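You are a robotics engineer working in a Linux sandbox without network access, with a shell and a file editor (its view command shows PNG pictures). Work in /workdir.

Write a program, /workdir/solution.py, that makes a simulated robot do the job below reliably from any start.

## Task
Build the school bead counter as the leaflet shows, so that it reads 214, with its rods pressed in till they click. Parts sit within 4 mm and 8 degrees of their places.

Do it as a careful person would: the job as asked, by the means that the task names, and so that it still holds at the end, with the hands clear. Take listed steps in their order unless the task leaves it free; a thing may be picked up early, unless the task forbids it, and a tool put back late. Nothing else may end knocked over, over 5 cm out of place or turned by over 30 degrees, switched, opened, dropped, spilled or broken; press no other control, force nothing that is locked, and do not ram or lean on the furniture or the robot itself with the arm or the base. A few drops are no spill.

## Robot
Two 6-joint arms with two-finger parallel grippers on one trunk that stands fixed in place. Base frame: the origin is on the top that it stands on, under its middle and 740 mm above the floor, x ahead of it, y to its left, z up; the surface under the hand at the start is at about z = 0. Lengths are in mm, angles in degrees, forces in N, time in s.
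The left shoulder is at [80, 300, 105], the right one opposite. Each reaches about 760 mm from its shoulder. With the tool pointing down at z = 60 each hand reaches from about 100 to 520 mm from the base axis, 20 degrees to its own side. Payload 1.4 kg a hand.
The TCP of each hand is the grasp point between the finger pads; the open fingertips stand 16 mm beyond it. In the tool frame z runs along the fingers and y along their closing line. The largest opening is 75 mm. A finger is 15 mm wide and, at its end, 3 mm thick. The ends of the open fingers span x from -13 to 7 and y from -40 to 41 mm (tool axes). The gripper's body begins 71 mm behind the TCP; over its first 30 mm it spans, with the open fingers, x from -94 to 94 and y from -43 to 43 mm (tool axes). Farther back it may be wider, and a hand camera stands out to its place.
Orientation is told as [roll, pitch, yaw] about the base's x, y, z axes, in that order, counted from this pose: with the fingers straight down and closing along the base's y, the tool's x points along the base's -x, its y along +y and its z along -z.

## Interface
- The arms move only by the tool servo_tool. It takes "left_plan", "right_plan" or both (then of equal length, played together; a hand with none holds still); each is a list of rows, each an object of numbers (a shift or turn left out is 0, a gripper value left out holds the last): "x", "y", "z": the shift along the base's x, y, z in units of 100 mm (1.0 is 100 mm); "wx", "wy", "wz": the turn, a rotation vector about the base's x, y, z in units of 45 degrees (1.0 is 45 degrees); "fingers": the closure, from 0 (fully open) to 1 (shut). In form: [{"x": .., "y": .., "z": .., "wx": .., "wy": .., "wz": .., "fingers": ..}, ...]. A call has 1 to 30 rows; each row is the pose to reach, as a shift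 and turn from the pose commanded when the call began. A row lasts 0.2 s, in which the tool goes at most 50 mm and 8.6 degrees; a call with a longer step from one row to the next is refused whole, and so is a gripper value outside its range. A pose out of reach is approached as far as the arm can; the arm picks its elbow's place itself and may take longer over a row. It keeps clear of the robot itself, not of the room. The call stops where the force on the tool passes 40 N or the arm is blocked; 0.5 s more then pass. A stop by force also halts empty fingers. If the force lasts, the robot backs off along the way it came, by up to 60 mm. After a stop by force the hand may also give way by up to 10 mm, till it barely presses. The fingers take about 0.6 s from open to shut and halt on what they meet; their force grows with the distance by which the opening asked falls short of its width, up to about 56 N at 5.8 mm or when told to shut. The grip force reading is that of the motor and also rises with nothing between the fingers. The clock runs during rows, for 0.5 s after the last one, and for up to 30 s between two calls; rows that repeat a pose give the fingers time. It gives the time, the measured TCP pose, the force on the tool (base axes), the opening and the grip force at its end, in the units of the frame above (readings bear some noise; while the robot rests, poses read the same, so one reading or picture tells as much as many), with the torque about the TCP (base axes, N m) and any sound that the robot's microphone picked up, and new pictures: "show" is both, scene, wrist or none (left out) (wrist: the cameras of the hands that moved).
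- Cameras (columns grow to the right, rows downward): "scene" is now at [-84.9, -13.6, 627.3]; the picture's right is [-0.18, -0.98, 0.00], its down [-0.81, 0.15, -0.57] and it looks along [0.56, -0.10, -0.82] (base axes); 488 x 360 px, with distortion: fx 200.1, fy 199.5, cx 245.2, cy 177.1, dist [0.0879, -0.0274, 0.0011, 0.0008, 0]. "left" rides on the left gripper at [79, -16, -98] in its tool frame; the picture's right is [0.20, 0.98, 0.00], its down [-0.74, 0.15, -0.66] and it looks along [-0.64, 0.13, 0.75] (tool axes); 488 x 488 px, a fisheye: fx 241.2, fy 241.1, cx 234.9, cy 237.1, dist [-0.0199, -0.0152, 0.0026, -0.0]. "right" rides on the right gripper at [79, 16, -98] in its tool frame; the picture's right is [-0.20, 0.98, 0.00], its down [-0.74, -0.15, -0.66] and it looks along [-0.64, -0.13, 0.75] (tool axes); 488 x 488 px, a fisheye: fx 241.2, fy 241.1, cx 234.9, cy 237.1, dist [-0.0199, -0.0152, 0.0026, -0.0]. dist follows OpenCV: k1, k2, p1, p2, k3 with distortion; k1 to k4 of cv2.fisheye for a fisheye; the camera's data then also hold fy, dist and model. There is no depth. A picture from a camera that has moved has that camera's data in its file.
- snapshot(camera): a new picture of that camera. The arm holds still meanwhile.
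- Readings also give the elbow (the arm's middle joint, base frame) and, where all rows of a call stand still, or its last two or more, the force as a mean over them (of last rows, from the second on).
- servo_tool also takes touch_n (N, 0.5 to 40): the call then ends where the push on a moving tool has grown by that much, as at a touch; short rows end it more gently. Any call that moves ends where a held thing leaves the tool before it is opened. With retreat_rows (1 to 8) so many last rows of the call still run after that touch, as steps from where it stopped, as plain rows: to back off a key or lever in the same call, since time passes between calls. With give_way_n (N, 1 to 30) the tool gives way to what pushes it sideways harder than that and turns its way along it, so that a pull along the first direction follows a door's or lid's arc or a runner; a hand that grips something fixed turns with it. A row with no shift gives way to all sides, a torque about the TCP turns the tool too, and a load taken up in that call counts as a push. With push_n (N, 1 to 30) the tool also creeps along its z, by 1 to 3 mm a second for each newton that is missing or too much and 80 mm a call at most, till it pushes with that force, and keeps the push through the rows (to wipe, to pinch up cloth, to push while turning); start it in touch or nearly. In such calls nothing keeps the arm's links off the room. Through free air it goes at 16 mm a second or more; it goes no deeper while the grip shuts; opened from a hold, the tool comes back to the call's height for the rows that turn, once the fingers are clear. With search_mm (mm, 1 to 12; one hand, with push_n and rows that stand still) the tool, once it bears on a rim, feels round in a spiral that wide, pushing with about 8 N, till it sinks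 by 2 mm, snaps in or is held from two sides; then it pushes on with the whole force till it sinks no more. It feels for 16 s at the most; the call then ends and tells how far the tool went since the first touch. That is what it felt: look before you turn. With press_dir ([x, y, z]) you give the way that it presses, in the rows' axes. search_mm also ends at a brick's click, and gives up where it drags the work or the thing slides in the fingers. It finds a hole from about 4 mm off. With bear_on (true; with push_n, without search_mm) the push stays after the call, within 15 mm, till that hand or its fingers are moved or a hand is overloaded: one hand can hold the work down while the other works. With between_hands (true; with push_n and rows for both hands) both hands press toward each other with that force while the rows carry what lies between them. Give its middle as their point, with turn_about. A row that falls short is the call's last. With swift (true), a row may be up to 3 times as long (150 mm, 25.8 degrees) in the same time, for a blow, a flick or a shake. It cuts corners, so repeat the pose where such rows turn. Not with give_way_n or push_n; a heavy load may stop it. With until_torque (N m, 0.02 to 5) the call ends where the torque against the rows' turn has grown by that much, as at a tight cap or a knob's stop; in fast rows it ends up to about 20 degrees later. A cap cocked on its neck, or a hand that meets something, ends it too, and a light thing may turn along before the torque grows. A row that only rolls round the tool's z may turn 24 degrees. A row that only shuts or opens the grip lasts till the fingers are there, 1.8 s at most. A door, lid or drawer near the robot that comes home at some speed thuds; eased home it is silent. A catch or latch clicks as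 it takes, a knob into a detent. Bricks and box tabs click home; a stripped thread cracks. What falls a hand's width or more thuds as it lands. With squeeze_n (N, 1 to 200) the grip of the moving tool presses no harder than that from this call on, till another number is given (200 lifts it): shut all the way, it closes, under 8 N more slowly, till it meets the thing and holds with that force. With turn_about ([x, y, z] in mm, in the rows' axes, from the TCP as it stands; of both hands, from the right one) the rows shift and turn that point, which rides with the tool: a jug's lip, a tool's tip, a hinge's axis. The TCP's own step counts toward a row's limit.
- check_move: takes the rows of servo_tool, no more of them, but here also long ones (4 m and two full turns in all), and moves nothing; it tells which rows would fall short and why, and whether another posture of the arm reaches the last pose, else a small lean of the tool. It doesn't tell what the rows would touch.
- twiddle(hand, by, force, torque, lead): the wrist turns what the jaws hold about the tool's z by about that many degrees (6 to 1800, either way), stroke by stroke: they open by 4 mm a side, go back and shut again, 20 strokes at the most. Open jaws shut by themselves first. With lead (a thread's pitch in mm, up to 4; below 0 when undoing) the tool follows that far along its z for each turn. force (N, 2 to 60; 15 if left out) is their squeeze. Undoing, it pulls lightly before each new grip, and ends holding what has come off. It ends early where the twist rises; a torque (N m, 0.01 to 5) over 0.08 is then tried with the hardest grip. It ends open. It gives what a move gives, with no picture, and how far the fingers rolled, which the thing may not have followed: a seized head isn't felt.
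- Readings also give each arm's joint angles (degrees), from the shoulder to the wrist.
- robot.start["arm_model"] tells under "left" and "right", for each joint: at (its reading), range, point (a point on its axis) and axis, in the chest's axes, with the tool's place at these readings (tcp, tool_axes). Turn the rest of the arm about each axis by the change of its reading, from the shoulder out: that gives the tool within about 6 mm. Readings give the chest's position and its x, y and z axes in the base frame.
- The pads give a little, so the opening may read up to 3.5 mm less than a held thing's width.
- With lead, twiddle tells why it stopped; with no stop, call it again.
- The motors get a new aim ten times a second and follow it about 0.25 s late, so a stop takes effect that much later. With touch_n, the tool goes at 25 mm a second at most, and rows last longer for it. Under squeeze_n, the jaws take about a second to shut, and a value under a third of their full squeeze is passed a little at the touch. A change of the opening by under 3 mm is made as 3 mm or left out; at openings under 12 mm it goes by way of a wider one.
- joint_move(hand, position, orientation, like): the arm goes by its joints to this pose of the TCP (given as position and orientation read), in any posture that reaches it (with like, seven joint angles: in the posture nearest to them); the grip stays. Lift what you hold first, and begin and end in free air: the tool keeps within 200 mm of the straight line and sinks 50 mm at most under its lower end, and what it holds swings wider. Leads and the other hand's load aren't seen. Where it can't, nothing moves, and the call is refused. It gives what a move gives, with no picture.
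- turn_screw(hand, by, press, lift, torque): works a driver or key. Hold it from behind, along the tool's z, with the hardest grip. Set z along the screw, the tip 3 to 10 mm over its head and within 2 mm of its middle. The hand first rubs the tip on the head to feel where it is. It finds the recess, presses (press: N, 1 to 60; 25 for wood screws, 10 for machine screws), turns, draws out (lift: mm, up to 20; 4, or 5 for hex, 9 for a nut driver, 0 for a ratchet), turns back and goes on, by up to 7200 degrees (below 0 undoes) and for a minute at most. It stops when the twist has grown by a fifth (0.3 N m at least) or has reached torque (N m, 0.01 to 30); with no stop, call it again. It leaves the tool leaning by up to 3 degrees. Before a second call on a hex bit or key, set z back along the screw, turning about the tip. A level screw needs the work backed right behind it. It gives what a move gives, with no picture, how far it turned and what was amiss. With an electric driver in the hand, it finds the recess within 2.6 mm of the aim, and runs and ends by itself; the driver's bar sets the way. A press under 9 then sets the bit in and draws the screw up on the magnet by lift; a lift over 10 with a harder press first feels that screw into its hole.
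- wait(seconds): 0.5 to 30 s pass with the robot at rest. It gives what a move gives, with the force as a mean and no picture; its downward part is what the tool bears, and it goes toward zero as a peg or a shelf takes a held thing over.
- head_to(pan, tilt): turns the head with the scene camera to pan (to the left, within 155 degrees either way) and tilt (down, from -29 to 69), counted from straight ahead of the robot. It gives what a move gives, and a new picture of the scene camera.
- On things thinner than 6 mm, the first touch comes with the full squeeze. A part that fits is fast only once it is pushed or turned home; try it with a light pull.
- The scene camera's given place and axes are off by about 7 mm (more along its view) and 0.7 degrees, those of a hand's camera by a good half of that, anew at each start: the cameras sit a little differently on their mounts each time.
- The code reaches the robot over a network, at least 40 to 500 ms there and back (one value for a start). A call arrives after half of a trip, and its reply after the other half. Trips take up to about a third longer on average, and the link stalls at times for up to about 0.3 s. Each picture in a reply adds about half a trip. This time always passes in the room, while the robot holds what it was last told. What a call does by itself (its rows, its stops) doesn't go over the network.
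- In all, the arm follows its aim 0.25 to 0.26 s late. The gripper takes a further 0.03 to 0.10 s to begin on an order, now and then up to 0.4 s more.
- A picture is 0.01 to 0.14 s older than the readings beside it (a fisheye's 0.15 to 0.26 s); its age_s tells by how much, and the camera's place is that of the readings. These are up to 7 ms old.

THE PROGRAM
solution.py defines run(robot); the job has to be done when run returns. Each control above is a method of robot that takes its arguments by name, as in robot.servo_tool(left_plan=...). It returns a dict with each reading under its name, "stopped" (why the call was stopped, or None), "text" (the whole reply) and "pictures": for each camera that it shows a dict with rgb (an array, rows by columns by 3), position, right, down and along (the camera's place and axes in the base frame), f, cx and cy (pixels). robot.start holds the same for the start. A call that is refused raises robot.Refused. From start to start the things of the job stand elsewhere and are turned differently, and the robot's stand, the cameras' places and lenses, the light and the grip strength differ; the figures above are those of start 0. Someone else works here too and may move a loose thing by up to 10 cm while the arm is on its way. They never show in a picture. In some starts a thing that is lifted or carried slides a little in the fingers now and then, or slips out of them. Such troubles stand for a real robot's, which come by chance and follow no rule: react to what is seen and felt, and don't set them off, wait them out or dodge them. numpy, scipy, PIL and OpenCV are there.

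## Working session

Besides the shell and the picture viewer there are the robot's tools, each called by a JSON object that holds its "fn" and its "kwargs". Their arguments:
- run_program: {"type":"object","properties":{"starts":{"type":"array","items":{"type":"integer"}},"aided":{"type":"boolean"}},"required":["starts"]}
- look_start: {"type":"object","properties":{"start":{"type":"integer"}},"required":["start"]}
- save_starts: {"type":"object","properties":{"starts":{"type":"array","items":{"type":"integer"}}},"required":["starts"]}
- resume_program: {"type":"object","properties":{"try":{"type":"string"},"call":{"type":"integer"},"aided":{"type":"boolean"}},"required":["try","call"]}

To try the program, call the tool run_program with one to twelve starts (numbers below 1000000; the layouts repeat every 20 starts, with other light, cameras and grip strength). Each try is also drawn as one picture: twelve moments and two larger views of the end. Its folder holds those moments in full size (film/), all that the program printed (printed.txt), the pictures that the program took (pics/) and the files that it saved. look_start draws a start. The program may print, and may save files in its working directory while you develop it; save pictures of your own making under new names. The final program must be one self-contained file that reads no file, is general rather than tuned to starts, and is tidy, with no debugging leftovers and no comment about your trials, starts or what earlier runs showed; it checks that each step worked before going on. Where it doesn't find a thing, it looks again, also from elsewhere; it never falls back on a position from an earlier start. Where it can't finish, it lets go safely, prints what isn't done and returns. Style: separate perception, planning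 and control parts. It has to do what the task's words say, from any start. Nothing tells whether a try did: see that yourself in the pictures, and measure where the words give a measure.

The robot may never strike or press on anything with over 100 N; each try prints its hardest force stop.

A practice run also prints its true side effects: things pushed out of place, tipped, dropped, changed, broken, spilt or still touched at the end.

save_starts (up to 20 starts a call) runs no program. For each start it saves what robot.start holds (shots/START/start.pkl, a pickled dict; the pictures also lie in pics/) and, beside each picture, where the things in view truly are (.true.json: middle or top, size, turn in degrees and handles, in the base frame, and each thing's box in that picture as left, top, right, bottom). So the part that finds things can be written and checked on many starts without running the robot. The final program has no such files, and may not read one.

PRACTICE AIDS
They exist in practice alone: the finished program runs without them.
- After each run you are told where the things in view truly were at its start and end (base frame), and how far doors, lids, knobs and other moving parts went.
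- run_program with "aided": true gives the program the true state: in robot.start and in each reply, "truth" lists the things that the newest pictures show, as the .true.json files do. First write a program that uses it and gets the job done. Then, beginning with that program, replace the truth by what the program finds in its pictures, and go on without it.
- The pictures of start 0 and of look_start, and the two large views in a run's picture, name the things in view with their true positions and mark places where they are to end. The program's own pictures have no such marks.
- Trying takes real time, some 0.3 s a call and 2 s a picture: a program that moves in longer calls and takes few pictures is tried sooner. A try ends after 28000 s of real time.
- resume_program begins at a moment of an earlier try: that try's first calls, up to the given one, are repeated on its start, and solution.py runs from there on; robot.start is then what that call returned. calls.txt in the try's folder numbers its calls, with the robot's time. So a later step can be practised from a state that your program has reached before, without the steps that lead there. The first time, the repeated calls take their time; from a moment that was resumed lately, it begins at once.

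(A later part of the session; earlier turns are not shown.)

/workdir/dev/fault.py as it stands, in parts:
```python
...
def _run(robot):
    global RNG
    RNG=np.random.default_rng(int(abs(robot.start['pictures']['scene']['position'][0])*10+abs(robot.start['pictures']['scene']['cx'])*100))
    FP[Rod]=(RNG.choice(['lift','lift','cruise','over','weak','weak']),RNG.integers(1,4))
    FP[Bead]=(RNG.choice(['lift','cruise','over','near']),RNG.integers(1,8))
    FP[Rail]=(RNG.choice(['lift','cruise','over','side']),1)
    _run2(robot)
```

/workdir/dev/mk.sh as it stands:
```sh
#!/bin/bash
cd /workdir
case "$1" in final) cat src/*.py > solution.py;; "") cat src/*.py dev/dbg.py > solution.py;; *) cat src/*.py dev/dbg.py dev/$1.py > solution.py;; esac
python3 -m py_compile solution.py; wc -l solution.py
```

```bash
cd /workdir; cat src/30_vision.py
```

```text
# ======================================================================================
# Perception
# ======================================================================================

def ramp(values, low, high):
    return np.clip((values - low) / (high - low), 0, 1).astype(np.float32)


def picture_pose(picture):
    left, _, right = np.linalg.svd(np.array([picture["right"], picture["down"], picture["along"]], float).T)
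    return frame(picture["position"], left @ right)


class Camera(Body):
    """A camera with the error of its mount, and the colour that the table's wood has in it."""

    def __init__(self, *args):
        super().__init__(*args)
        self.wood = np.array([122.0, 105.0, 79.0])

    def learn_wood(self, rgb):
        pixels = cv2.resize(rgb, None, fx=0.25, fy=0.25, interpolation=cv2.INTER_AREA).reshape(-1, 3) + 1.0
        warm, yellow = np.log(pixels[:, 0] / pixels[:, 1]), np.log(pixels[:, 1] / pixels[:, 2])
        wooden = (warm > 0.05) & (warm < 0.45) & (yellow > 0.15) & (yellow < 0.6) & (pixels[:, 1] > 40)
        if wooden.mean() > 0.08:
            ratios = np.exp([np.median(warm[wooden]), 0.0, -np.median(yellow[wooden])])
            self.wood = np.median(pixels[wooden, 1]) * ratios


class View:
    """One picture: its lens, its colours relative to the wood, and where the gripper hides it."""

    def __init__(self, picture, camera, fingers=None):
        self.camera, self.fingers = camera, fingers
        self.focal = np.array([picture["f"], picture.get("fy", picture["f"])], float)
        self.centre = np.array([picture["cx"], picture["cy"]], float)
        self.distortion = np.array(picture.get("dist", np.zeros(5)), float)
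        self.fisheye = picture.get("model") == "fisheye"
        rgb = np.ascontiguousarray(picture["rgb"])
        camera.learn_wood(rgb)
        self.image = cv2.GaussianBlur((rgb / camera.wood).astype(np.float32), (0, 0), 0.6)
        self.maps = self._colour_maps()
        self.lens = np.ones(rgb.shape[:2], np.float32)
        if self.fisheye:
            rows, columns = np.indices(rgb.shape[:2])
            self.lens = (np.hypot(columns - self.centre[0], rows - self.centre[1]) < 245).astype(np.float32)
        self.open = self.lens * (1 - self._gripper_mask())

    def _colour_maps(self):
        red, green, blue = np.moveaxis(np.log(cv2.GaussianBlur(self.image, (0, 0), 0.5) + 0.04), 2, 0)
        a, b, light = red - green, green - blue, self.image.mean(2)
        lit = ramp(self.image.max(2), 0.15, 0.3)
        return {
            "red": ramp(a, 0.15, 0.4) * ramp(b - 0.3 * a, 0.1, -0.05) * lit,
            "yellow": ramp(b, 0.2, 0.45) * ramp(np.abs(a), 0.35, 0.2) * lit,
            "green": ramp(a, -0.25, -0.5) * ramp(b, -0.27, -0.12) * lit,
            "blue": ramp(a + b, -0.65, -1.0) * ramp(b, -0.38, -0.55) * lit,
            "white": ramp(np.hypot(a + 0.19, b + 0.3), 0.24, 0.14) * ramp(light, 0.6, 0.9),
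            "wood": ramp(np.hypot(a, 0.7 * b), 0.22, 0.14) * lit,
            "cloth": ramp(np.hypot(a + 0.19, b + 0.3), 0.25, 0.35) * ramp(a, -0.15, -0.25) * lit,
            "dark": ramp(light, 1.1, 0.2),
            "light": light,
        }

    def _gripper_mask(self):
        mask = np.zeros(self.lens.shape, np.uint8)
        if self.fingers is not None:
            for cloud in self.fingers.hulls():
                dense = np.vstack([(cloud[:, None] * share + cloud * (1 - share)).reshape(-1, 3) for share in (0.25, 0.5)])
                pixels = self.project(apply(self.fingers.pose(), dense))
                cv2.fillConvexPoly(mask, cv2.convexHull(np.round(pixels).astype(np.int32)), 1)
        return cv2.dilate(mask, cv2.getStructuringElement(cv2.MORPH_ELLIPSE, (5, 5)))

    def eye(self):
        return self.camera.position()

    def project(self, points):
        x, y, z = np.moveaxis(apply(inverse(self.camera.pose()), points), -1, 0)
        k = self.distortion
        if self.fisheye:
            radius = np.hypot(x, y) + 1e-9
            angle = np.minimum(np.arctan2(radius, z), 1.5)
            scale = angle * np.polyval([k[3], k[2], k[1], k[0], 1], angle ** 2) / radius
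            return np.stack([x * scale, y * scale], -1) * self.focal + self.centre
        x, y = x / np.maximum(z, 1), y / np.maximum(z, 1)
        square = x * x + y * y
        scale = np.polyval([k[4], k[1], k[0], 1], np.minimum(square, 3.0))
        return np.stack([x * scale + 2 * k[2] * x * y + k[3] * (square + 2 * x * x),
                         y * scale + k[2] * (square + 2 * y * y) + 2 * k[3] * x * y], -1) * self.focal + self.centre

    def slopes(self, points):
        """How the pixels of points (n x 3) change with the points: n x 2 x 3."""
        pixels = self.project(points[:, None] + np.vstack([np.zeros(3), 0.1 * np.eye(3)]))
        return np.swapaxes(pixels[:, 1:] - pixels[:, :1], 1, 2) / 0.1

    @staticmethod
    def sample(image, pixels, mode=cv2.INTER_LINEAR):
        pixels = np.atleast_2d(pixels).astype(np.float32)
        grid = pixels.reshape(len(pixels), -1, 2)
        return cv2.remap(image, grid[..., 0], grid[..., 1], mode).reshape(pixels.shape[:-1] + image.shape[2:])

    def shows(self, points, solids, margin=1.5):
        """Which points are in the picture and hidden neither by the gripper nor by one of the solids."""
        shown, eye = self.sample(self.open, self.project(points)) > 0.99, self.eye()
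        for solid in solids:
            shown &= ~solid.hides(eye, points, margin)
        return shown


class Plan:
    """A view redrawn from above, as if everything lay at one height."""

    def __init__(self, view, low, high, z, step):
        self.view, self.step = view, step
        xs, ys = (np.arange(a, b, step) for a, b in zip(low[:2], high[:2]))
        self.points = np.stack(np.broadcast_arrays(xs[:, None], ys[None, :], float(z)), -1)
        self._pixels = view.project(self.points)
        self.open = view.sample(view.open, self._pixels)

    def of(self, name):
        return self.view.sample(self.view.maps[name], self._pixels)

    def image(self):
        return self.view.sample(self.view.image, self._pixels)

    def unhidden(self, solids):
        """Which points lie behind none of the solids."""
        return ~np.any([solid.hides(self.view.eye(), self.points, 2.0) for solid in solids], 0)

    def ring_mean(self, values, inner, outer):
        """The mean of the visible values between two radii round each point; unseen ones count a little, as 0."""
        reach = np.arange(-np.ceil(outer / self.step), np.ceil(outer / self.step) + 1) * self.step
        radii = np.hypot(reach[:, None], reach)
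        kernel = ((radii >= inner) & (radii <= outer)).astype(np.float32)
        seen = cv2.filter2D(0.25 + 0.75 * self.open, -1, kernel, borderType=cv2.BORDER_REPLICATE)
        return cv2.filter2D(values * self.open, -1, kernel, borderType=cv2.BORDER_REPLICATE) / seen

    def peaks(self, score, least, apart):
        """The points at which the score peaks, best first."""
        score, found = score.copy(), []
        while score.max() > least and len(found) < 80:
            point = self.points[np.unravel_index(score.argmax(), score.shape)]
            found.append(point)
            score[np.linalg.norm(self.points - point, axis=-1) < apart] = -1
        return found


WORK_LOW, WORK_HIGH = np.array([40.0, -600.0]), np.array([450.0, 450.0])
LEAST_SAMPLES = 14


def find_beads(view, colour, low=WORK_LOW, high=WORK_HIGH, hidden=()):
    """The places of the beads of one colour that lie on the table or in a tray."""
    plan = Plan(view, low, high, 9.0, 1.5)
    member = plan.of(colour) * plan.unhidden(hidden)
    score = plan.ring_mean(member, 7.5, 15.5) - 1.2 * plan.ring_mean(member, 21, 27)
    return plan.peaks(score - 0.25 * plan.ring_mean(member, 0, 3), 0.3, 29)


def find_holes(view, around):
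    """The places of dark holes in wood near a point at the height of the base's top."""
    plan = Plan(view, around - 130, around + 130, 2 * Base.half[2] - 1.4, 1.0)
    light = plan.of("light")
    score = 1 - plan.ring_mean(light, 0, 4) / (plan.ring_mean(light, 8, 12) + 1e-3)
    return plan.peaks(score * (plan.ring_mean(plan.of("wood"), 9, 16) > 0.8) * plan.open, 0.3, 20)


def find_rods(view, low, high, hidden):
    """The two ends of each bar of pale wood that may be a lying rod; one that shows in part is drawn out either way."""
    length = 2 * Rod.half[2]
    plan = Plan(view, low - length / 2, high + length / 2, 18.0, 2.0)
    wood, light = plan.of("wood") * plan.open * plan.unhidden(hidden), plan.of("light")
    usual = cv2.GaussianBlur(light * wood, (0, 0), 20) / (cv2.GaussianBlur(wood, (0, 0), 20) + 1e-3)
    ridge = ndimage.white_tophat(np.log(light + 0.05), 8) > 0.17
    pale = (wood > 0.6) & (ridge | (light > 1.2 * np.minimum(usual, 1.1)))
    labels, count = ndimage.label(ndimage.binary_opening(pale, np.ones((2, 2))))
    bars = []
    for label in np.argsort(-np.bincount(labels.ravel())[1:])[:min(count, 8)] + 1:
        points = plan.points[labels == label]
        middle = points.mean(0)
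        axes = np.linalg.svd(points - middle, full_matrices=False)[2]
        along, across = axes[:2] @ (points - middle).T
        first, last = along.min(), along.max()
        if 40 < last - first < 1.5 * length and across.std() < 7:
            spans = [(first, last)] if last - first > 0.8 * length else [(first, first + length), (last - length, last)]
            bars += [middle + np.outer(span, axes[0]) for span in spans]
    return [ends for ends in bars if view.shows(1.1 * ends - 0.1 * ends[::-1], ()).all()][:6]


def find_rectangles(view, half, z, colour, low=WORK_LOW, high=WORK_HIGH, step=2.5):
    """Rectangles at height z with sharp sides and this colour, as (score, position, heading), best first."""
    middle = np.append((low[:2] + high[:2]) / 2, z)
    radius = np.linalg.norm(high[:2] - low[:2]) / 2 + np.hypot(*half[:2])
    plan = Plan(view, middle - radius, middle + radius, z, step)
    member = plan.of(colour)
    if colour == "wood":
        light = cv2.GaussianBlur(plan.of("light"), (0, 0), 1.0)
        member = member * ramp(light / (cv2.GaussianBlur(light, (0, 0), 70 / step) + 1e-3), 0.95, 1.3)
    layers = np.dstack([np.log(plan.image() + 0.1), member])
    seen = cv2.erode(plan.open, np.ones((3, 3)))
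    size, pivot = len(seen), (radius / step, radius / step)
    long, wide = (int(round(h / step)) for h in half[:2])
    found = []
    for heading in np.arange(0, 180, 3.0):
        warp = cv2.getRotationMatrix2D(pivot, heading, 1.0)
        warp = cv2.invertAffineTransform(warp)
        turned, visible = cv2.warpAffine(layers, warp, (size, size)), cv2.warpAffine(seen, warp, (size, size))
        sides = []
        for axis, offset, box in ((0, long, (2 * wide - 1, 1)), (1, wide, (1, 2 * long - 1))):
            change = (np.roll(turned[..., :3], 1, axis) - np.roll(turned[..., :3], -1, axis)) * visible[..., None]
            sharp = cv2.blur(np.minimum(np.abs(cv2.blur(change, tuple(min(n, 5) for n in box))).max(2), 0.25), box) / 0.25
            sides += [np.roll(sharp, sign * offset, axis) for sign in (1, -1)]
        inner, outer = (2 * wide - 1, 2 * long - 1), (2 * wide + 9, 2 * long + 9)
        inside, around = (cv2.boxFilter(turned[..., 3] * visible, -1, box, normalize=False) for box in (inner, outer))
        contrast = inside / np.prod(inner) - (around - inside) / (np.prod(outer) - np.prod(inner))
        score = (0.5 * contrast + 0.35 * np.mean(sides, 0) + 0.15 * np.min(sides, 0)) * (inside > 0.15 * np.prod(inner))
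        for _ in range(3):
            row, column = np.unravel_index(score.argmax(), score.shape)
            position = middle + rotation(EZ * heading) @ [row * step - radius, column * step - radius, 0]
            if np.all(position[:2] > low[:2]) and np.all(position[:2] < high[:2]):
                found.append((score[row, column], position, heading))
            score[max(0, row - long):row + long, max(0, column - wide):column + wide] = -1
    distinct = []
    for candidate in sorted(found, key=lambda c: -c[0]):
        if all(np.linalg.norm(candidate[1] - other[1]) > half[1] for other in distinct):
            distinct.append(candidate)
    return distinct


def pixel_jacobian(view, body, points):
    """How the pixels of points that ride with a body change with the belief: n x 2 x size."""
    slopes = view.slopes(points)
    return np.concatenate([slopes, np.cross(points[:, None], slopes)], 2) @ (body.twists() - view.camera.twists())


def match_marks(view, marks, spots):
    """Brings a roughly known camera into line with known points.

    marks are (kind, body, point in the body's frame) and spots are (kind, pixel); the largest set of
    pairs that fits the belief is used. Returns the number of pairs.
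    """
    belief = view.camera.belief

    def predict():
        points = [apply(body.pose(), point)[None] for _, body, point in marks]
        jacobian = np.concatenate([pixel_jacobian(view, mark[1], point) for mark, point in zip(marks, points)])
        return view.project(np.vstack(points)), jacobian

    pixels, jacobian = predict()
    flat = jacobian.reshape(-1, len(belief.mean))
    spread = flat @ belief.cov @ flat.T + 2.0 ** 2 * np.eye(len(flat))
    pairs = [(i, j) for i, mark in enumerate(marks) for j, spot in enumerate(spots) if mark[0] == spot[0]]

    def surprise(chosen):
        rows = np.ravel([(2 * i, 2 * i + 1) for i, _ in chosen])
        miss = np.ravel([spots[j][1] - pixels[i] for i, j in chosen])
        return miss @ np.linalg.solve(spread[np.ix_(rows, rows)], miss)

    pairs = [pair for pair in pairs if surprise([pair]) < 25]
    best, best_score = [], 0.0
    for seed in itertools.combinations(pairs, 2):
        chosen = list(seed)
        if seed[0][0] == seed[1][0] or seed[0][1] == seed[1][1] or surprise(chosen) > 30:
            continue
        while True:
            free = [(surprise(chosen + [(i, j)]), (i, j)) for i, j in pairs if all(i != a and j != b for a, b in chosen)]
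            if not free or min(free)[0] > surprise(chosen) + 12:
                break
            chosen.append(min(free)[1])
        if 15 * len(chosen) - surprise(chosen) > best_score:
            best, best_score = chosen, 15 * len(chosen) - surprise(chosen)
    if len(best) >= 3:
        prior, rows = belief.save(), [i for i, _ in best]
        for _ in range(4):
            pixels, jacobian = predict()
            miss = (np.array([spots[j][1] for _, j in best]) - pixels[rows]).ravel()
            belief.correct(prior, jacobian[rows].reshape(len(miss), -1), miss, 1 / (2.5 ** 2 + miss ** 2))
    return len(best)


class Outline:
    """The visible outline of a part in a view, with the picture's edges across each of its samples."""
    STEP = 0.5

    def __init__(self, view, part, solids, alike=()):
        """solids may hide the part; against those in alike, which have its colour, it has no edge."""
        self.view, self.part = view, part
        pose, eye = part.pose(), view.eye()
        samples = part.outline(apply(inverse(pose), eye))
        if not part.in_gripper:
            points = apply(pose, samples[:, 0])
            shown = view.shows(points, solids)
            for solid in alike:
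                shown &= ~solid.hides(eye, eye + 3 * (points - eye), 1.0)
            samples = samples[shown]
        self.local, self.outward = samples[:, 0], samples[:, 2]
        if len(self.local):
            slopes = view.slopes(self.points())
            along = unit(np.einsum("nij,nj->ni", slopes, samples[:, 1] @ pose[:3, :3].T))
            outward = np.einsum("nij,nj->ni", slopes, self.outward @ pose[:3, :3].T)
            self.along, self.normals = along, unit(outward - along * np.sum(outward * along, 1, keepdims=True))
            self.scale = np.sum(outward * self.normals, 1)
            self.start = view.project(self.points())
            self.open = view.lens if part.in_gripper else view.open

    def points(self):
        return apply(self.part.pose(), self.local + self.part.belief.mean[self.part.swell] * self.outward)

    def offsets(self):
        """How far each sample has moved outward since the outline was taken."""
        return np.sum((self.view.project(self.points()) - self.start) * self.normals, 1)

    def jacobian(self):
        jacobian = np.einsum("ni,nij->nj", self.normals, pixel_jacobian(self.view, self.part, self.points()))
        jacobian[:, self.part.swell[0]] = self.scale
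        return jacobian

    def support(self, on_edge):
        """The share of samples that lie on edges; a whole side of a box without any counts against it."""
        shares = [np.mean(on_edge)]
        if not self.part.is_round:
            sides = [self.outward @ out > 0.6 for out in (EX, -EX, EY, -EY)]
            shares += [0.3 + 1.5 * np.mean(on_edge[side]) for side in sides if side.sum() >= 8]
        return min(shares)

    def scan(self, reach):
        """Offsets along the normals, and at each how strong an edge is there and how well it suits the part."""
        offsets = np.arange(-reach - 2.5, reach + 2.6, self.STEP)
        pixels = self.start[:, None] + offsets[:, None] * self.normals[:, None]
        colours = np.mean([self.view.sample(self.view.image, pixels + side * self.along[:, None], cv2.INTER_CUBIC)
                           for side in (-1.3, 0.0, 1.3)], 0)
        strength = np.linalg.norm(colours[:, 6:-4] - colours[:, 4:-6], axis=2)
        merit = np.sqrt(ramp(strength / (colours[:, 5:-5].mean(2) + 0.3), 0.012, 0.16))
        if self.part.colour:
            member = self.view.sample(self.view.maps[self.part.colour], pixels)
            merit *= np.maximum(ramp(member[:, :-10] - member[:, 10:], 0.05, 0.35), self.part.stray_merit)
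        merit *= self.view.sample(self.open, pixels[:, 5:-5]) > 0.99
        return offsets[5:-5], strength, merit

    def edges(self, reach):
        """The sub-pixel offset and the merit of every edge along each normal (merit 0 where there is none)."""
        offsets, strength, merit = self.scan(reach)
        before, here, after = strength[:, :-2], strength[:, 1:-1], strength[:, 2:]
        fraction = 0.5 * (before - after) / np.minimum(before - 2 * here + after, -1e-9)
        strongest = ndimage.maximum_filter1d(strength, 9, axis=1)[:, 1:-1]
        peak = (here >= before) & (here > after) & (here > 0.6 * strongest)
        return offsets[1:-1] + self.STEP * np.clip(fraction, -0.5, 0.5), merit[:, 1:-1] * peak

    def match(self, places, merit, width):
        """For each sample the way to its likeliest edge, the weight of that way, and whether it lies on the edge."""
        miss, rows = places - self.offsets()[:, None], np.arange(len(places))
        best = np.argmax(merit * np.exp(-0.5 * (miss / (1.5 * width)) ** 2), 1)
        miss, merit = miss[rows, best], merit[rows, best]
        weight = merit / (1 + (miss / width) ** 2) ** 2 / self.part.edge_sigma ** 2
        return miss, weight, (np.abs(miss) < np.maximum(1.0, 0.6 * self.scale)) & (merit > self.part.least_merit)


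def likeliest_offsets(outlines, modes):
    """Searches the uncertain ways of outlines (modes: samples x ways, in pixels a sigma) for the best lie on edges."""
    reach, step = float(np.clip(np.ceil(3 * np.linalg.norm(modes, axis=1).max()), 3, 45)), Outline.STEP
    merit = np.vstack([outline.edges(reach)[1] for outline in outlines])
    generator, rows = np.random.default_rng(0), np.arange(len(modes))
    tries = generator.normal(size=(1500, modes.shape[1])) * 1.2
    tries[0] = 0
    for width in (max(1.0, reach / 12), max(0.9, reach / 24), 0.8, 0.7):
        soft = np.minimum(ndimage.gaussian_filter1d(merit, width / step, axis=1) * (width / step * 2.5), 1)
        index = np.clip(np.round((tries @ modes.T + reach) / step).astype(int) - 1, 0, merit.shape[1] - 1)
        elite = tries[np.argsort(0.6 * np.sum(tries ** 2, 1) - soft[rows, index].sum(1))[:25]]
        jitter = np.minimum(0.6, width / np.sqrt(np.mean(modes ** 2, 0)))
        tries = np.vstack([elite, np.repeat(elite, 30, 0) + generator.normal(size=(750, modes.shape[1])) * jitter])
    return modes @ elite[0]


def fit_parts(view, parts, screens=lambda part: ((), ())):
    """Fits the outlines of a part and of what it carries to a view, and updates the belief.

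    screens gives the solids that may hide a part, and those against which it has no edge. Returns
    the support of each part that shows enough of itself; that of the first one stands for all
    together, and the belief changes only where it is high enough.
    """
    def trace():
        return [outline for outline in (Outline(view, part, *screens(part)) for part in parts) if len(outline.local) > 3]

    lead, belief, outlines = parts[0], parts[0].belief, trace()
    if sum(len(outline.local) for outline in outlines) < LEAST_SAMPLES:
        return {}
    before = belief.save()
    for outline in outlines:
        belief.fade(outline.part.swell, 0.7, outline.part.SWELL_SIGMA)
    prior, jacobian = belief.save(), np.vstack([outline.jacobian() for outline in outlines])
    values, vectors = np.linalg.eigh(jacobian @ belief.cov @ jacobian.T)
    if values[-1] > len(values) * 0.5 ** 2:
        modes = (vectors * np.sqrt(np.maximum(values, 1e-9)))[:, -5 - min(len(outlines), 4):]
        belief.correct(prior, jacobian, likeliest_offsets(outlines, modes), np.full(len(modes), 0.5))
    for width in (2.0, 1.2, 0.8):
        outlines = trace()
        if not outlines:
            belief.restore(before)
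            return {}
        edges = [outline.edges(5.0) for outline in outlines]
        for _ in range(3):
            matches = [outline.match(*found, width) for outline, found in zip(outlines, edges)]
            miss, weight, on_edge = zip(*matches)
            belief.correct(prior, np.vstack([outline.jacobian() for outline in outlines]), np.hstack(miss), np.hstack(weight))
    supports = {outline.part: outline.support(hits) for outline, hits in zip(outlines, on_edge) if len(hits) >= LEAST_SAMPLES - 3}
    supports[lead] = min(supports.get(lead, 1.0), np.mean(np.hstack(on_edge)) + 0.05 * (len(outlines) > 1))
    if supports[lead] < lead.least_support:
        belief.restore(before)
    return supports


def pin(view, part, spots):
    """Ties a roughly placed part to the pixels of the spots at which its marks show."""
    prior, pixels = part.belief.save(), view.project(spots)
    blur = np.maximum(1.0, 2.0 * np.linalg.norm(view.slopes(spots), axis=2).ravel())
    for _ in range(3):
        marks = apply(part.pose(), part.marks())
        jacobian = pixel_jacobian(view, part, marks).reshape(len(blur), -1)
        part.belief.correct(prior, jacobian, (pixels - view.project(marks)).ravel(), 1 / blur ** 2)


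def read_sockets(view, rail, solids):
    """The roll of a fallen rail, as told by dark sockets in its top or, if it lies on its side, in the side that shows."""
    eye = apply(inverse(rail.pose()), view.eye())
    roll = 90 * int(np.sign(eye[1])) if rail.roll % 180 else 180
    out = rotation(EX * roll) @ -EZ
    points = apply(rail.pose(), rail.half * out + np.outer(np.linspace(-1, 1, 5) * Base.PITCH, EX))
    shown, light = view.shows(points, solids), view.sample(view.maps["light"], view.project(points))
    darkness = [1 - light[i] / light[j] for i, j in ((0, 1), (2, 1), (2, 3), (4, 3)) if shown[i] and shown[j]]
    if len(darkness) < 2 or unit(eye - rail.half * out) @ out < 0.25:
        return rail.roll
    return roll if np.median(darkness) > 0.15 else int(wrap(roll + 180))


def read_labels(view, base, solids):
    """Evidence that the base's x runs from the red label to the green one (above 0) or the other way.

    The labels are on one long side, with the red one on the left of whoever faces them.
    """
    side = np.sign(apply(inverse(base.pose()), view.eye())[1])
    patch = np.array([[x, side * base.half[1], z] for x in np.linspace(-17, 17, 11) for z in (-6.0, -2.0, 2.0, 6.0)])
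    redness = []
    for x in (-base.PITCH, base.PITCH):
        points = apply(base.pose(), patch + x * EX)
        across = view.slopes(points[:1])[0] @ base.pose()[:3, ::2]
        height = 2 * base.half[2] * abs(np.linalg.det(across)) / np.linalg.norm(across[:, 0])
        points = points[view.shows(points, solids)]
        if len(points) < len(patch) / 2 or height < 6:
            return 0.0
        colours = np.log(view.sample(view.image, view.project(points)) + 0.03)
        redness.append(np.median(colours[:, 0] - colours[:, 1]))
    contrast = redness[0] - redness[1]
    if abs(contrast) > 0.5 and np.sign(contrast) == -side:
        return -3.0 * side
    return side * (2.0 if height > 9 else 1.0) if abs(contrast) < 0.15 else 0.0


def find_cloth(view, z, least):
    """Discs, as (middle on the table, radius of at least least), that cover the cloth if it lies at height z."""
    plan = Plan(view, WORK_LOW - [0, 200], WORK_HIGH + [50, 150], z, 5.0)
    disc = cv2.getStructuringElement(cv2.MORPH_ELLIPSE, (2 * int(least / plan.step) + 3,) * 2)
    cloth = cv2.morphologyEx((plan.of("cloth") > 0.5).astype(np.uint8), cv2.MORPH_OPEN, disc)
    depth = cv2.distanceTransform(cloth, cv2.DIST_L2, 3) * plan.step
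    return [(point * [1, 1, 0], depth[np.all(plan.points == point, -1)][0]) for point in plan.peaks(depth, least, 1.6 * least)]
```

```bash
cd /workdir; cat dev/rp.py; cat dev/dbg.py
```

```text
# replays the scene-level events of a run with the present perception code
from L import *
TN={'base':'bead counter base','rod':'wooden counter rod','rail':'blue top rail','bead tray':'white bead tray','rod tray':'white rod tray'}
def short(p): return p.colour[0].upper() if isinstance(p,Bead) else {'base':'B','rod':'r','rail':'RL','bead tray':'bt','rod tray':'rt','rod holder':'H','part':'t'}.get(p.name,'f')
FITS=[];_fp=fit_parts
def fit_parts(view,parts,*a):
    S=_fp(view,parts,*a)
    if S: FITS.append('/'.join(f'{short(p)}{"*" if isinstance(p.parent,Arm) else ""}{"" if S[p]>=p.least_support else "!"}{min(99,100*S[p]):.0f}' for p in parts if p in S))
    return S
import L as _L;_L.fit_parts=fit_parts
class Replay:
    def __init__(s,run):
        s.R=R=glob.glob('/workdir/runs/'+run)[0];s.L=L=pickle.load(open(R+'/log.pkl','rb'));s.E=pickle.load(open(R+'/events.pkl','rb'))
        s.PNG=dict(zip([i for i,l in enumerate(L) if i and l[2].get('pictures')],[f for f in sorted(glob.glob(R+'/pics/*.png'),key=lambda f:int(os.path.basename(f).split('_')[0])) if '/000_' not in f]))
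        class F: start=L[0][2]
        s.w=Worker(F);s.sc=s.w.scene;s.H={h.side:h for h in s.w.hands};s.view=None;s.vi=None
    def picture(s,i,c):
        p=s.L[i][2]['pictures'][c];return p if i==0 else dict(p,rgb=cv2.imread(s.PNG[i])[...,::-1])
    def dec(s,x):
        k=x[0]
        if k=='view':
            if s.vi!=x[1:3]:
                h=s.H.get(x[1]);s.vi=x[1:3]
                if h: h.arm.opening=x[3]
                s.view=View(s.picture(x[2],x[1]),h.camera,h.fingers) if h else View(s.picture(x[2],'scene'),s.w.head)
            return s.view
        if k=='arm': return s.H[x[1]].arm
        if k=='part': return s.sc.parts[x[1]]
        if k=='seat': return RailSeat(s.sc.base) if x[1]=='RailSeat' else Seat(s.sc.table if x[2]<0 else s.sc.parts[x[2]],*x[3:])
        if k=='tuple': return tuple(s.dec(y) for y in x[1])
        return x[1]
    def true_of(s,p):
        T=s.L[s.vi[1]][2].get('truth') or [];T=T.get('things',T) if isinstance(T,dict) else T
        c=[np.array(t['centre'],float) for t in T if t['name']==TN.get(p.name,p.name)]
        return min(c,key=lambda c:np.linalg.norm(c-p.position())) if c else None
    def err(s,p):
        t=s.true_of(p);return None if t is None else p.position()-t
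    def __iter__(s):
        for name,i,a,k in s.E:
            if name=='moved': s.H[a].arm.moved_to(k);continue
            args=[s.dec(x) for x in a];FITS.clear();s.before=(name,i,args)
            if getattr(s,'stop',None)==i and name=='observe': return
            if name=='set_down' and (k.get('lost') or args[2:]==[True]): name,args,k='dropped',args[:1],{}
            if name=='dropped': s.last=args[0]
            if name=='observe' and getattr(s,'want',0) and getattr(s,'last',0) and s.last.fell and len(args)==1: args=args+[(s.last,)];k={}
            r=getattr(s.sc,name)(*args,**k)
            yield name,i,args,r
    def line(s,i,args):
        out=f'[{i}] '+' '.join(FITS)
        for p in list(args[1] if len(args)>1 else [])+[p for p in s.sc.parts if isinstance(p.parent,Arm)]:
            out+=f' | {short(p)} e{s.err(p)}'+(f' {s.sc.belief.mean[p.block]}' if p.parent is not None else '')
        return out
np.set_printoptions(precision=1)
if __name__=='__main__':
    rp=Replay(sys.argv[1]);a,b=map(int,sys.argv[2:4]);ims=[]
    for name,i,args,r in rp:
        if i>b: break
        if i>=a and name=='observe':
            print(rp.line(i,args))
            if str(i) in sys.argv[4:]: cv2.imwrite(f'/tmp/r{i}.jpg',overlay(rp.view,[p for p in rp.sc.parts if p.known],rp.sc.screens,2))
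        elif i>=a: print(f'[{i}]',name)


# ---------------- development wrapper ----------------
import pickle,time,traceback,builtins
np.set_printoptions(precision=1,suppress=True,linewidth=220)
TR=[];LOG=[];STATE={'truth':None,'t':0,'fits':[],'n':0,'pic':0,'ims':[]}
def tr(*a): TR.append(f'[{len(LOG)-1} {STATE["t"]:.0f}s] '+' '.join(map(str,a)))
def print(*a): tr('PRINT',*a);builtins.print(f'[{len(LOG)-1}]',*a)
class Logged:
    def __init__(s,robot): s._r=robot;s.start=robot.start;s.Refused=robot.Refused;LOG.append(('start',{},robot.start))
    def __getattr__(s,name):
        def call(**kw):
            rep=getattr(s._r,name)(**kw);small=dict(rep)
            if rep.get('pictures'): small['pictures']={k:{a:b for a,b in v.items() if a!='rgb'} for k,v in rep['pictures'].items()}
            LOG.append((name,kw,small));STATE['t']=rep.get('time_s',STATE['t'])
            if rep.get('pictures'): STATE['truth']=rep.get('truth');STATE['pic']=len(LOG)-1
            if rep.get('heard') or rep.get('stopped'): tr('HEARD',rep.get('heard'),'STOP',rep['stopped'])
            extra=[l for l in rep['text'].split('\n') if l and not l.startswith(('left_','right_','chest','head','time','left joints','right joints','heard'))]
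            if extra and name not in('snapshot','check_move'): tr('TEXT',extra)
            return rep
        return call
def overlay(view,scene,gain=110):
    im=np.clip(view.image[...,::-1]*gain*[.75,1,1.16],0,255).astype(np.uint8);sc=2
    im=cv2.resize(im,None,fx=sc,fy=sc,interpolation=cv2.INTER_CUBIC)
    for p in scene.parts:
        if not p.known: continue
        o=Outline(view,p,*scene.screens(p))
        if len(o.local)==0: continue
        pl,me=o.edges(3.);good=((np.abs(pl)<1.2)&(me>.25)).any(1)
        for u,g in zip(o.start,good):
            x,y=np.round((u+.5)*sc-.5).astype(int)
            if 0<=x<im.shape[1] and 0<=y<im.shape[0]: im[y:y+2,x:x+2]=(0,0,255) if p.lost else (255,255,0) if g else (255,0,255)
    cv2.putText(im,str(len(LOG)-1),(5,40),0,1.3,(0,255,255),3)
    return im
def short(p): return p.colour[0].upper() if isinstance(p,Bead) else {'base':'B','rod':'r','rail':'RL','bead tray':'bt','rod tray':'rt','rod holder':'H','part':'t'}.get(p.name,'f')
_fit_parts=fit_parts
def fit_parts(view,parts,*a):
    S=_fit_parts(view,parts,*a)
    if S: STATE['fits'].append('/'.join(f'{short(p)}{"*" if isinstance(p.parent,Arm) else ""}{"" if S[p]>=p.least_support else "!"}{min(99,100*S[p]):.0f}' for p in parts if p in S))
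    return S
TN={'base':'bead counter base','rod':'wooden counter rod','rail':'blue top rail','bead tray':'white bead tray','rod tray':'white rod tray'}
def true_of(p):
    T=STATE['truth'] or [];T=T.get('things',T) if isinstance(T,dict) else T
    c=[np.array(t['centre'],float) for t in T if t['name']==TN.get(p.name,p.name)]
    return min(c,key=lambda c:np.linalg.norm(c-p.position())) if c else None
def true_full(p):
    T=STATE['truth'] or [];T=T.get('things',T) if isinstance(T,dict) else T
    c=[t for t in T if t['name']==TN.get(p.name,p.name)]
    t=min(c,key=lambda t:np.linalg.norm(t['centre']-p.position()),default=None)
    return t and (t['centre'],t['tilt'],t['foot_top_z'])
def hook(cls,name,after,before=None):
    f=getattr(cls,name)
    def g(self,*a,**k):
        if before: before(self,*a,**k)
        r=f(self,*a,**k)
        if after: after(self,r,*a,**k)
        return r
    setattr(cls,name,g)
def seen(self,r,view,wanted=(),around=None):
    out='look '+' '.join(STATE['fits']);STATE['fits']=[]
    ps=list(wanted)+[p for p in self.parts if isinstance(p.parent,Arm)]
    for p in ps:
        t=true_of(p);out+=f' | {short(p)} {p.position()}'+('' if t is None else f' e{p.position()-t}')
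        if isinstance(p.parent,(Arm,Base)): out+=f' {"held" if isinstance(p.parent,Arm) else "seat"} {self.belief.mean[p.block]}'
    for p in ps:
        if p.fell and p.parent is None: out+=f' tilt {np.degrees(np.arccos(p.pose()[2,2])):.0f} roll {p.roll} lost {p.lost} true {true_full(p)}'
    tr(out);cv2.imwrite(f'o{len(LOG)-1:03d}.jpg',overlay(view,self),[1,85])
hook(Scene,'observe',seen)
def over(self,r,view):
    tr('overview',[(short(p),p.position()[:2].round().tolist()) for p in self.parts if not p.lost and p.parent is None]);cv2.imwrite(f'o{len(LOG)-1:03d}.jpg',overlay(view,self),[1,85])
hook(Scene,'overview',over);hook(Scene,'first_overview',over)
hook(Scene,'calibrate',lambda s,r,v:tr('calibrate',r))
def desc(arm,P):
    lean=np.degrees(np.arctan2(-P[2,0],-P[2,2]));h=bearing(np.cross(P[:3,1],EZ))
    return f'{arm.side[0]} {P[:3,3].round()} L{lean:.0f} d{wrap(h-bearing(P[:3,3]-arm.foot)):.0f} m{arm.margin(P):.0f}'
hook(Worker,'pick',None,lambda s,g:tr('PICK',g.part.name,desc(g.arm,g.pose()),'o',g.opening))
hook(Worker,'drag',None,lambda s,g:tr('DRAG',g.part.name,g.arm.side,g.pose()[:3,3],'z',g.pose()[:3,2]*100,'x',g.pose()[:3,0]*100,'way',g.way))
def chosen(s,r,options,lee=None):
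    tr('chosen',type(r).__name__,r and desc(r.arm,r.pose()),r and round(r.score,1),lee,'rejected',STATE.pop('rej',0))
hook(Worker,'first_in_reach',chosen)
def cleared(s,r,readings): STATE['rej']=STATE.get('rej',0)+(not r)
hook(Hand,'clears_robot',cleared)
hook(Worker,'put_down',None,lambda s,h,pl:tr('PUT DOWN',[p.pose()[:3,3].round() for p in pl[:4]]))
hook(Worker,'go_to_lookout',lambda s,r,hs,t,f=None:tr('lookout',r and desc(r.arm,r.arm.pose()),'at',t))
hook(Scene,'grasped',lambda s,r,arm,p:tr('grasped',arm.opening,p.origin[:3,3],p.origin[:3,2]*57.3))
def rel(p,seat): return apply(inverse(seat.pose()),p.underside()+p.half[2]*EZ)
hook(Scene,'missed',None,lambda s,p,seat:tr('MISSED',rel(p,seat)))
hook(Scene,'entered',None,lambda s,p,seat:tr('entered',rel(p,seat)))
hook(Assembly,'attempt',None,lambda s,name,a:tr('==',name))
def force(h): return np.array(next(r for n,k,r in LOG[::-1] if h.side+'_contact_force' in r)[h.side+'_contact_force'])
hook(Hand,'push',lambda h,r,pose,stride,F=0:tr('push',F,'rest',h.arm.pose()[:3,3]-pose[:3,3],'F',force(h),'w',h.arm.opening))
def settled(h,r,pose,tol,point=(0,0,0)):
    m=apply(pose,point)-apply(h.arm.pose(),point)
    if np.linalg.norm(m*[1,1,.6])>tol: tr('unsettled',m,round(gap_between(pose,h.arm.pose())[1],1),'F',force(h))
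hook(Hand,'settle',settled)
def followed(h,r,poses,*a,**k):
    d,w=gap_between(poses[-1],h.arm.pose())
    if d>9 or w>3: tr('lag',round(d,1),round(w,1),h.arm.pose()[:3,3]-poses[-1][:3,3],'F',force(h))
hook(Hand,'follow',followed)
EV=[];DEPTH=[0]
def enc(sc,x):
    if isinstance(x,View): return ('view',x.fingers.parent.side if x.fingers else 'scene',STATE['pic'],x.fingers and x.fingers.parent.opening)
    if isinstance(x,Arm): return ('arm',x.side)
    if isinstance(x,Part): return ('part',sc.parts.index(x))
    if isinstance(x,Seat): return ('seat',type(x).__name__,-1 if x.body is sc.table else sc.parts.index(x.body),x.local,x.depth,x.hole)
    if isinstance(x,tuple): return ('tuple',[enc(sc,y) for y in x])
    return ('raw',x)
def record(name):
    f=getattr(Scene,name)
    def g(self,*a,**k):
        if not DEPTH[0]: EV.append((name,len(LOG)-1,[enc(self,x) for x in a],k))
        DEPTH[0]+=1
        try: return f(self,*a,**k)
        finally: DEPTH[0]-=1
    setattr(Scene,name,g)
for _n in 'grasped missed entered released dropped set_down overview first_overview note_hems calibrate anchor observe'.split(): record(_n)
hook(Arm,'moved_to',lambda s,r,reading:EV.append(('moved',len(LOG)-1,s.side,reading)))
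_run=run
def run(robot):
    t0=time.time()
    try: _run(Logged(robot))
    except Exception: print(traceback.format_exc())
    finally:
        builtins.print('calls',len(LOG),'pics',sum(n=='snapshot' for n,k,r in LOG),'cpu %.0f'%time.process_time())
        open('trace.txt','w').write('\n'.join(TR)+'\n');pickle.dump(LOG,open('log.pkl','wb'));pickle.dump(EV,open('events.pkl','wb'))
```

```bash
cd /workdir; python3 - <<'E'
import re
s=open('dev/fault.py').read()
s=s.replace("RNG.choice(['lift','lift','cruise','over','weak','weak'])","RNG.choice(['lift','weak','weak'])")
s=s.replace("RNG.choice(['lift','cruise','over','near'])","RNG.choice(['near','near','near','over'])")
s=s.replace("RNG.choice(['lift','cruise','over','side'])","RNG.choice(['side','side','lift'])")
open('dev/fault.py','w').write(s)
E
dev/mk.sh fault
```

```text
2739 solution.py
```

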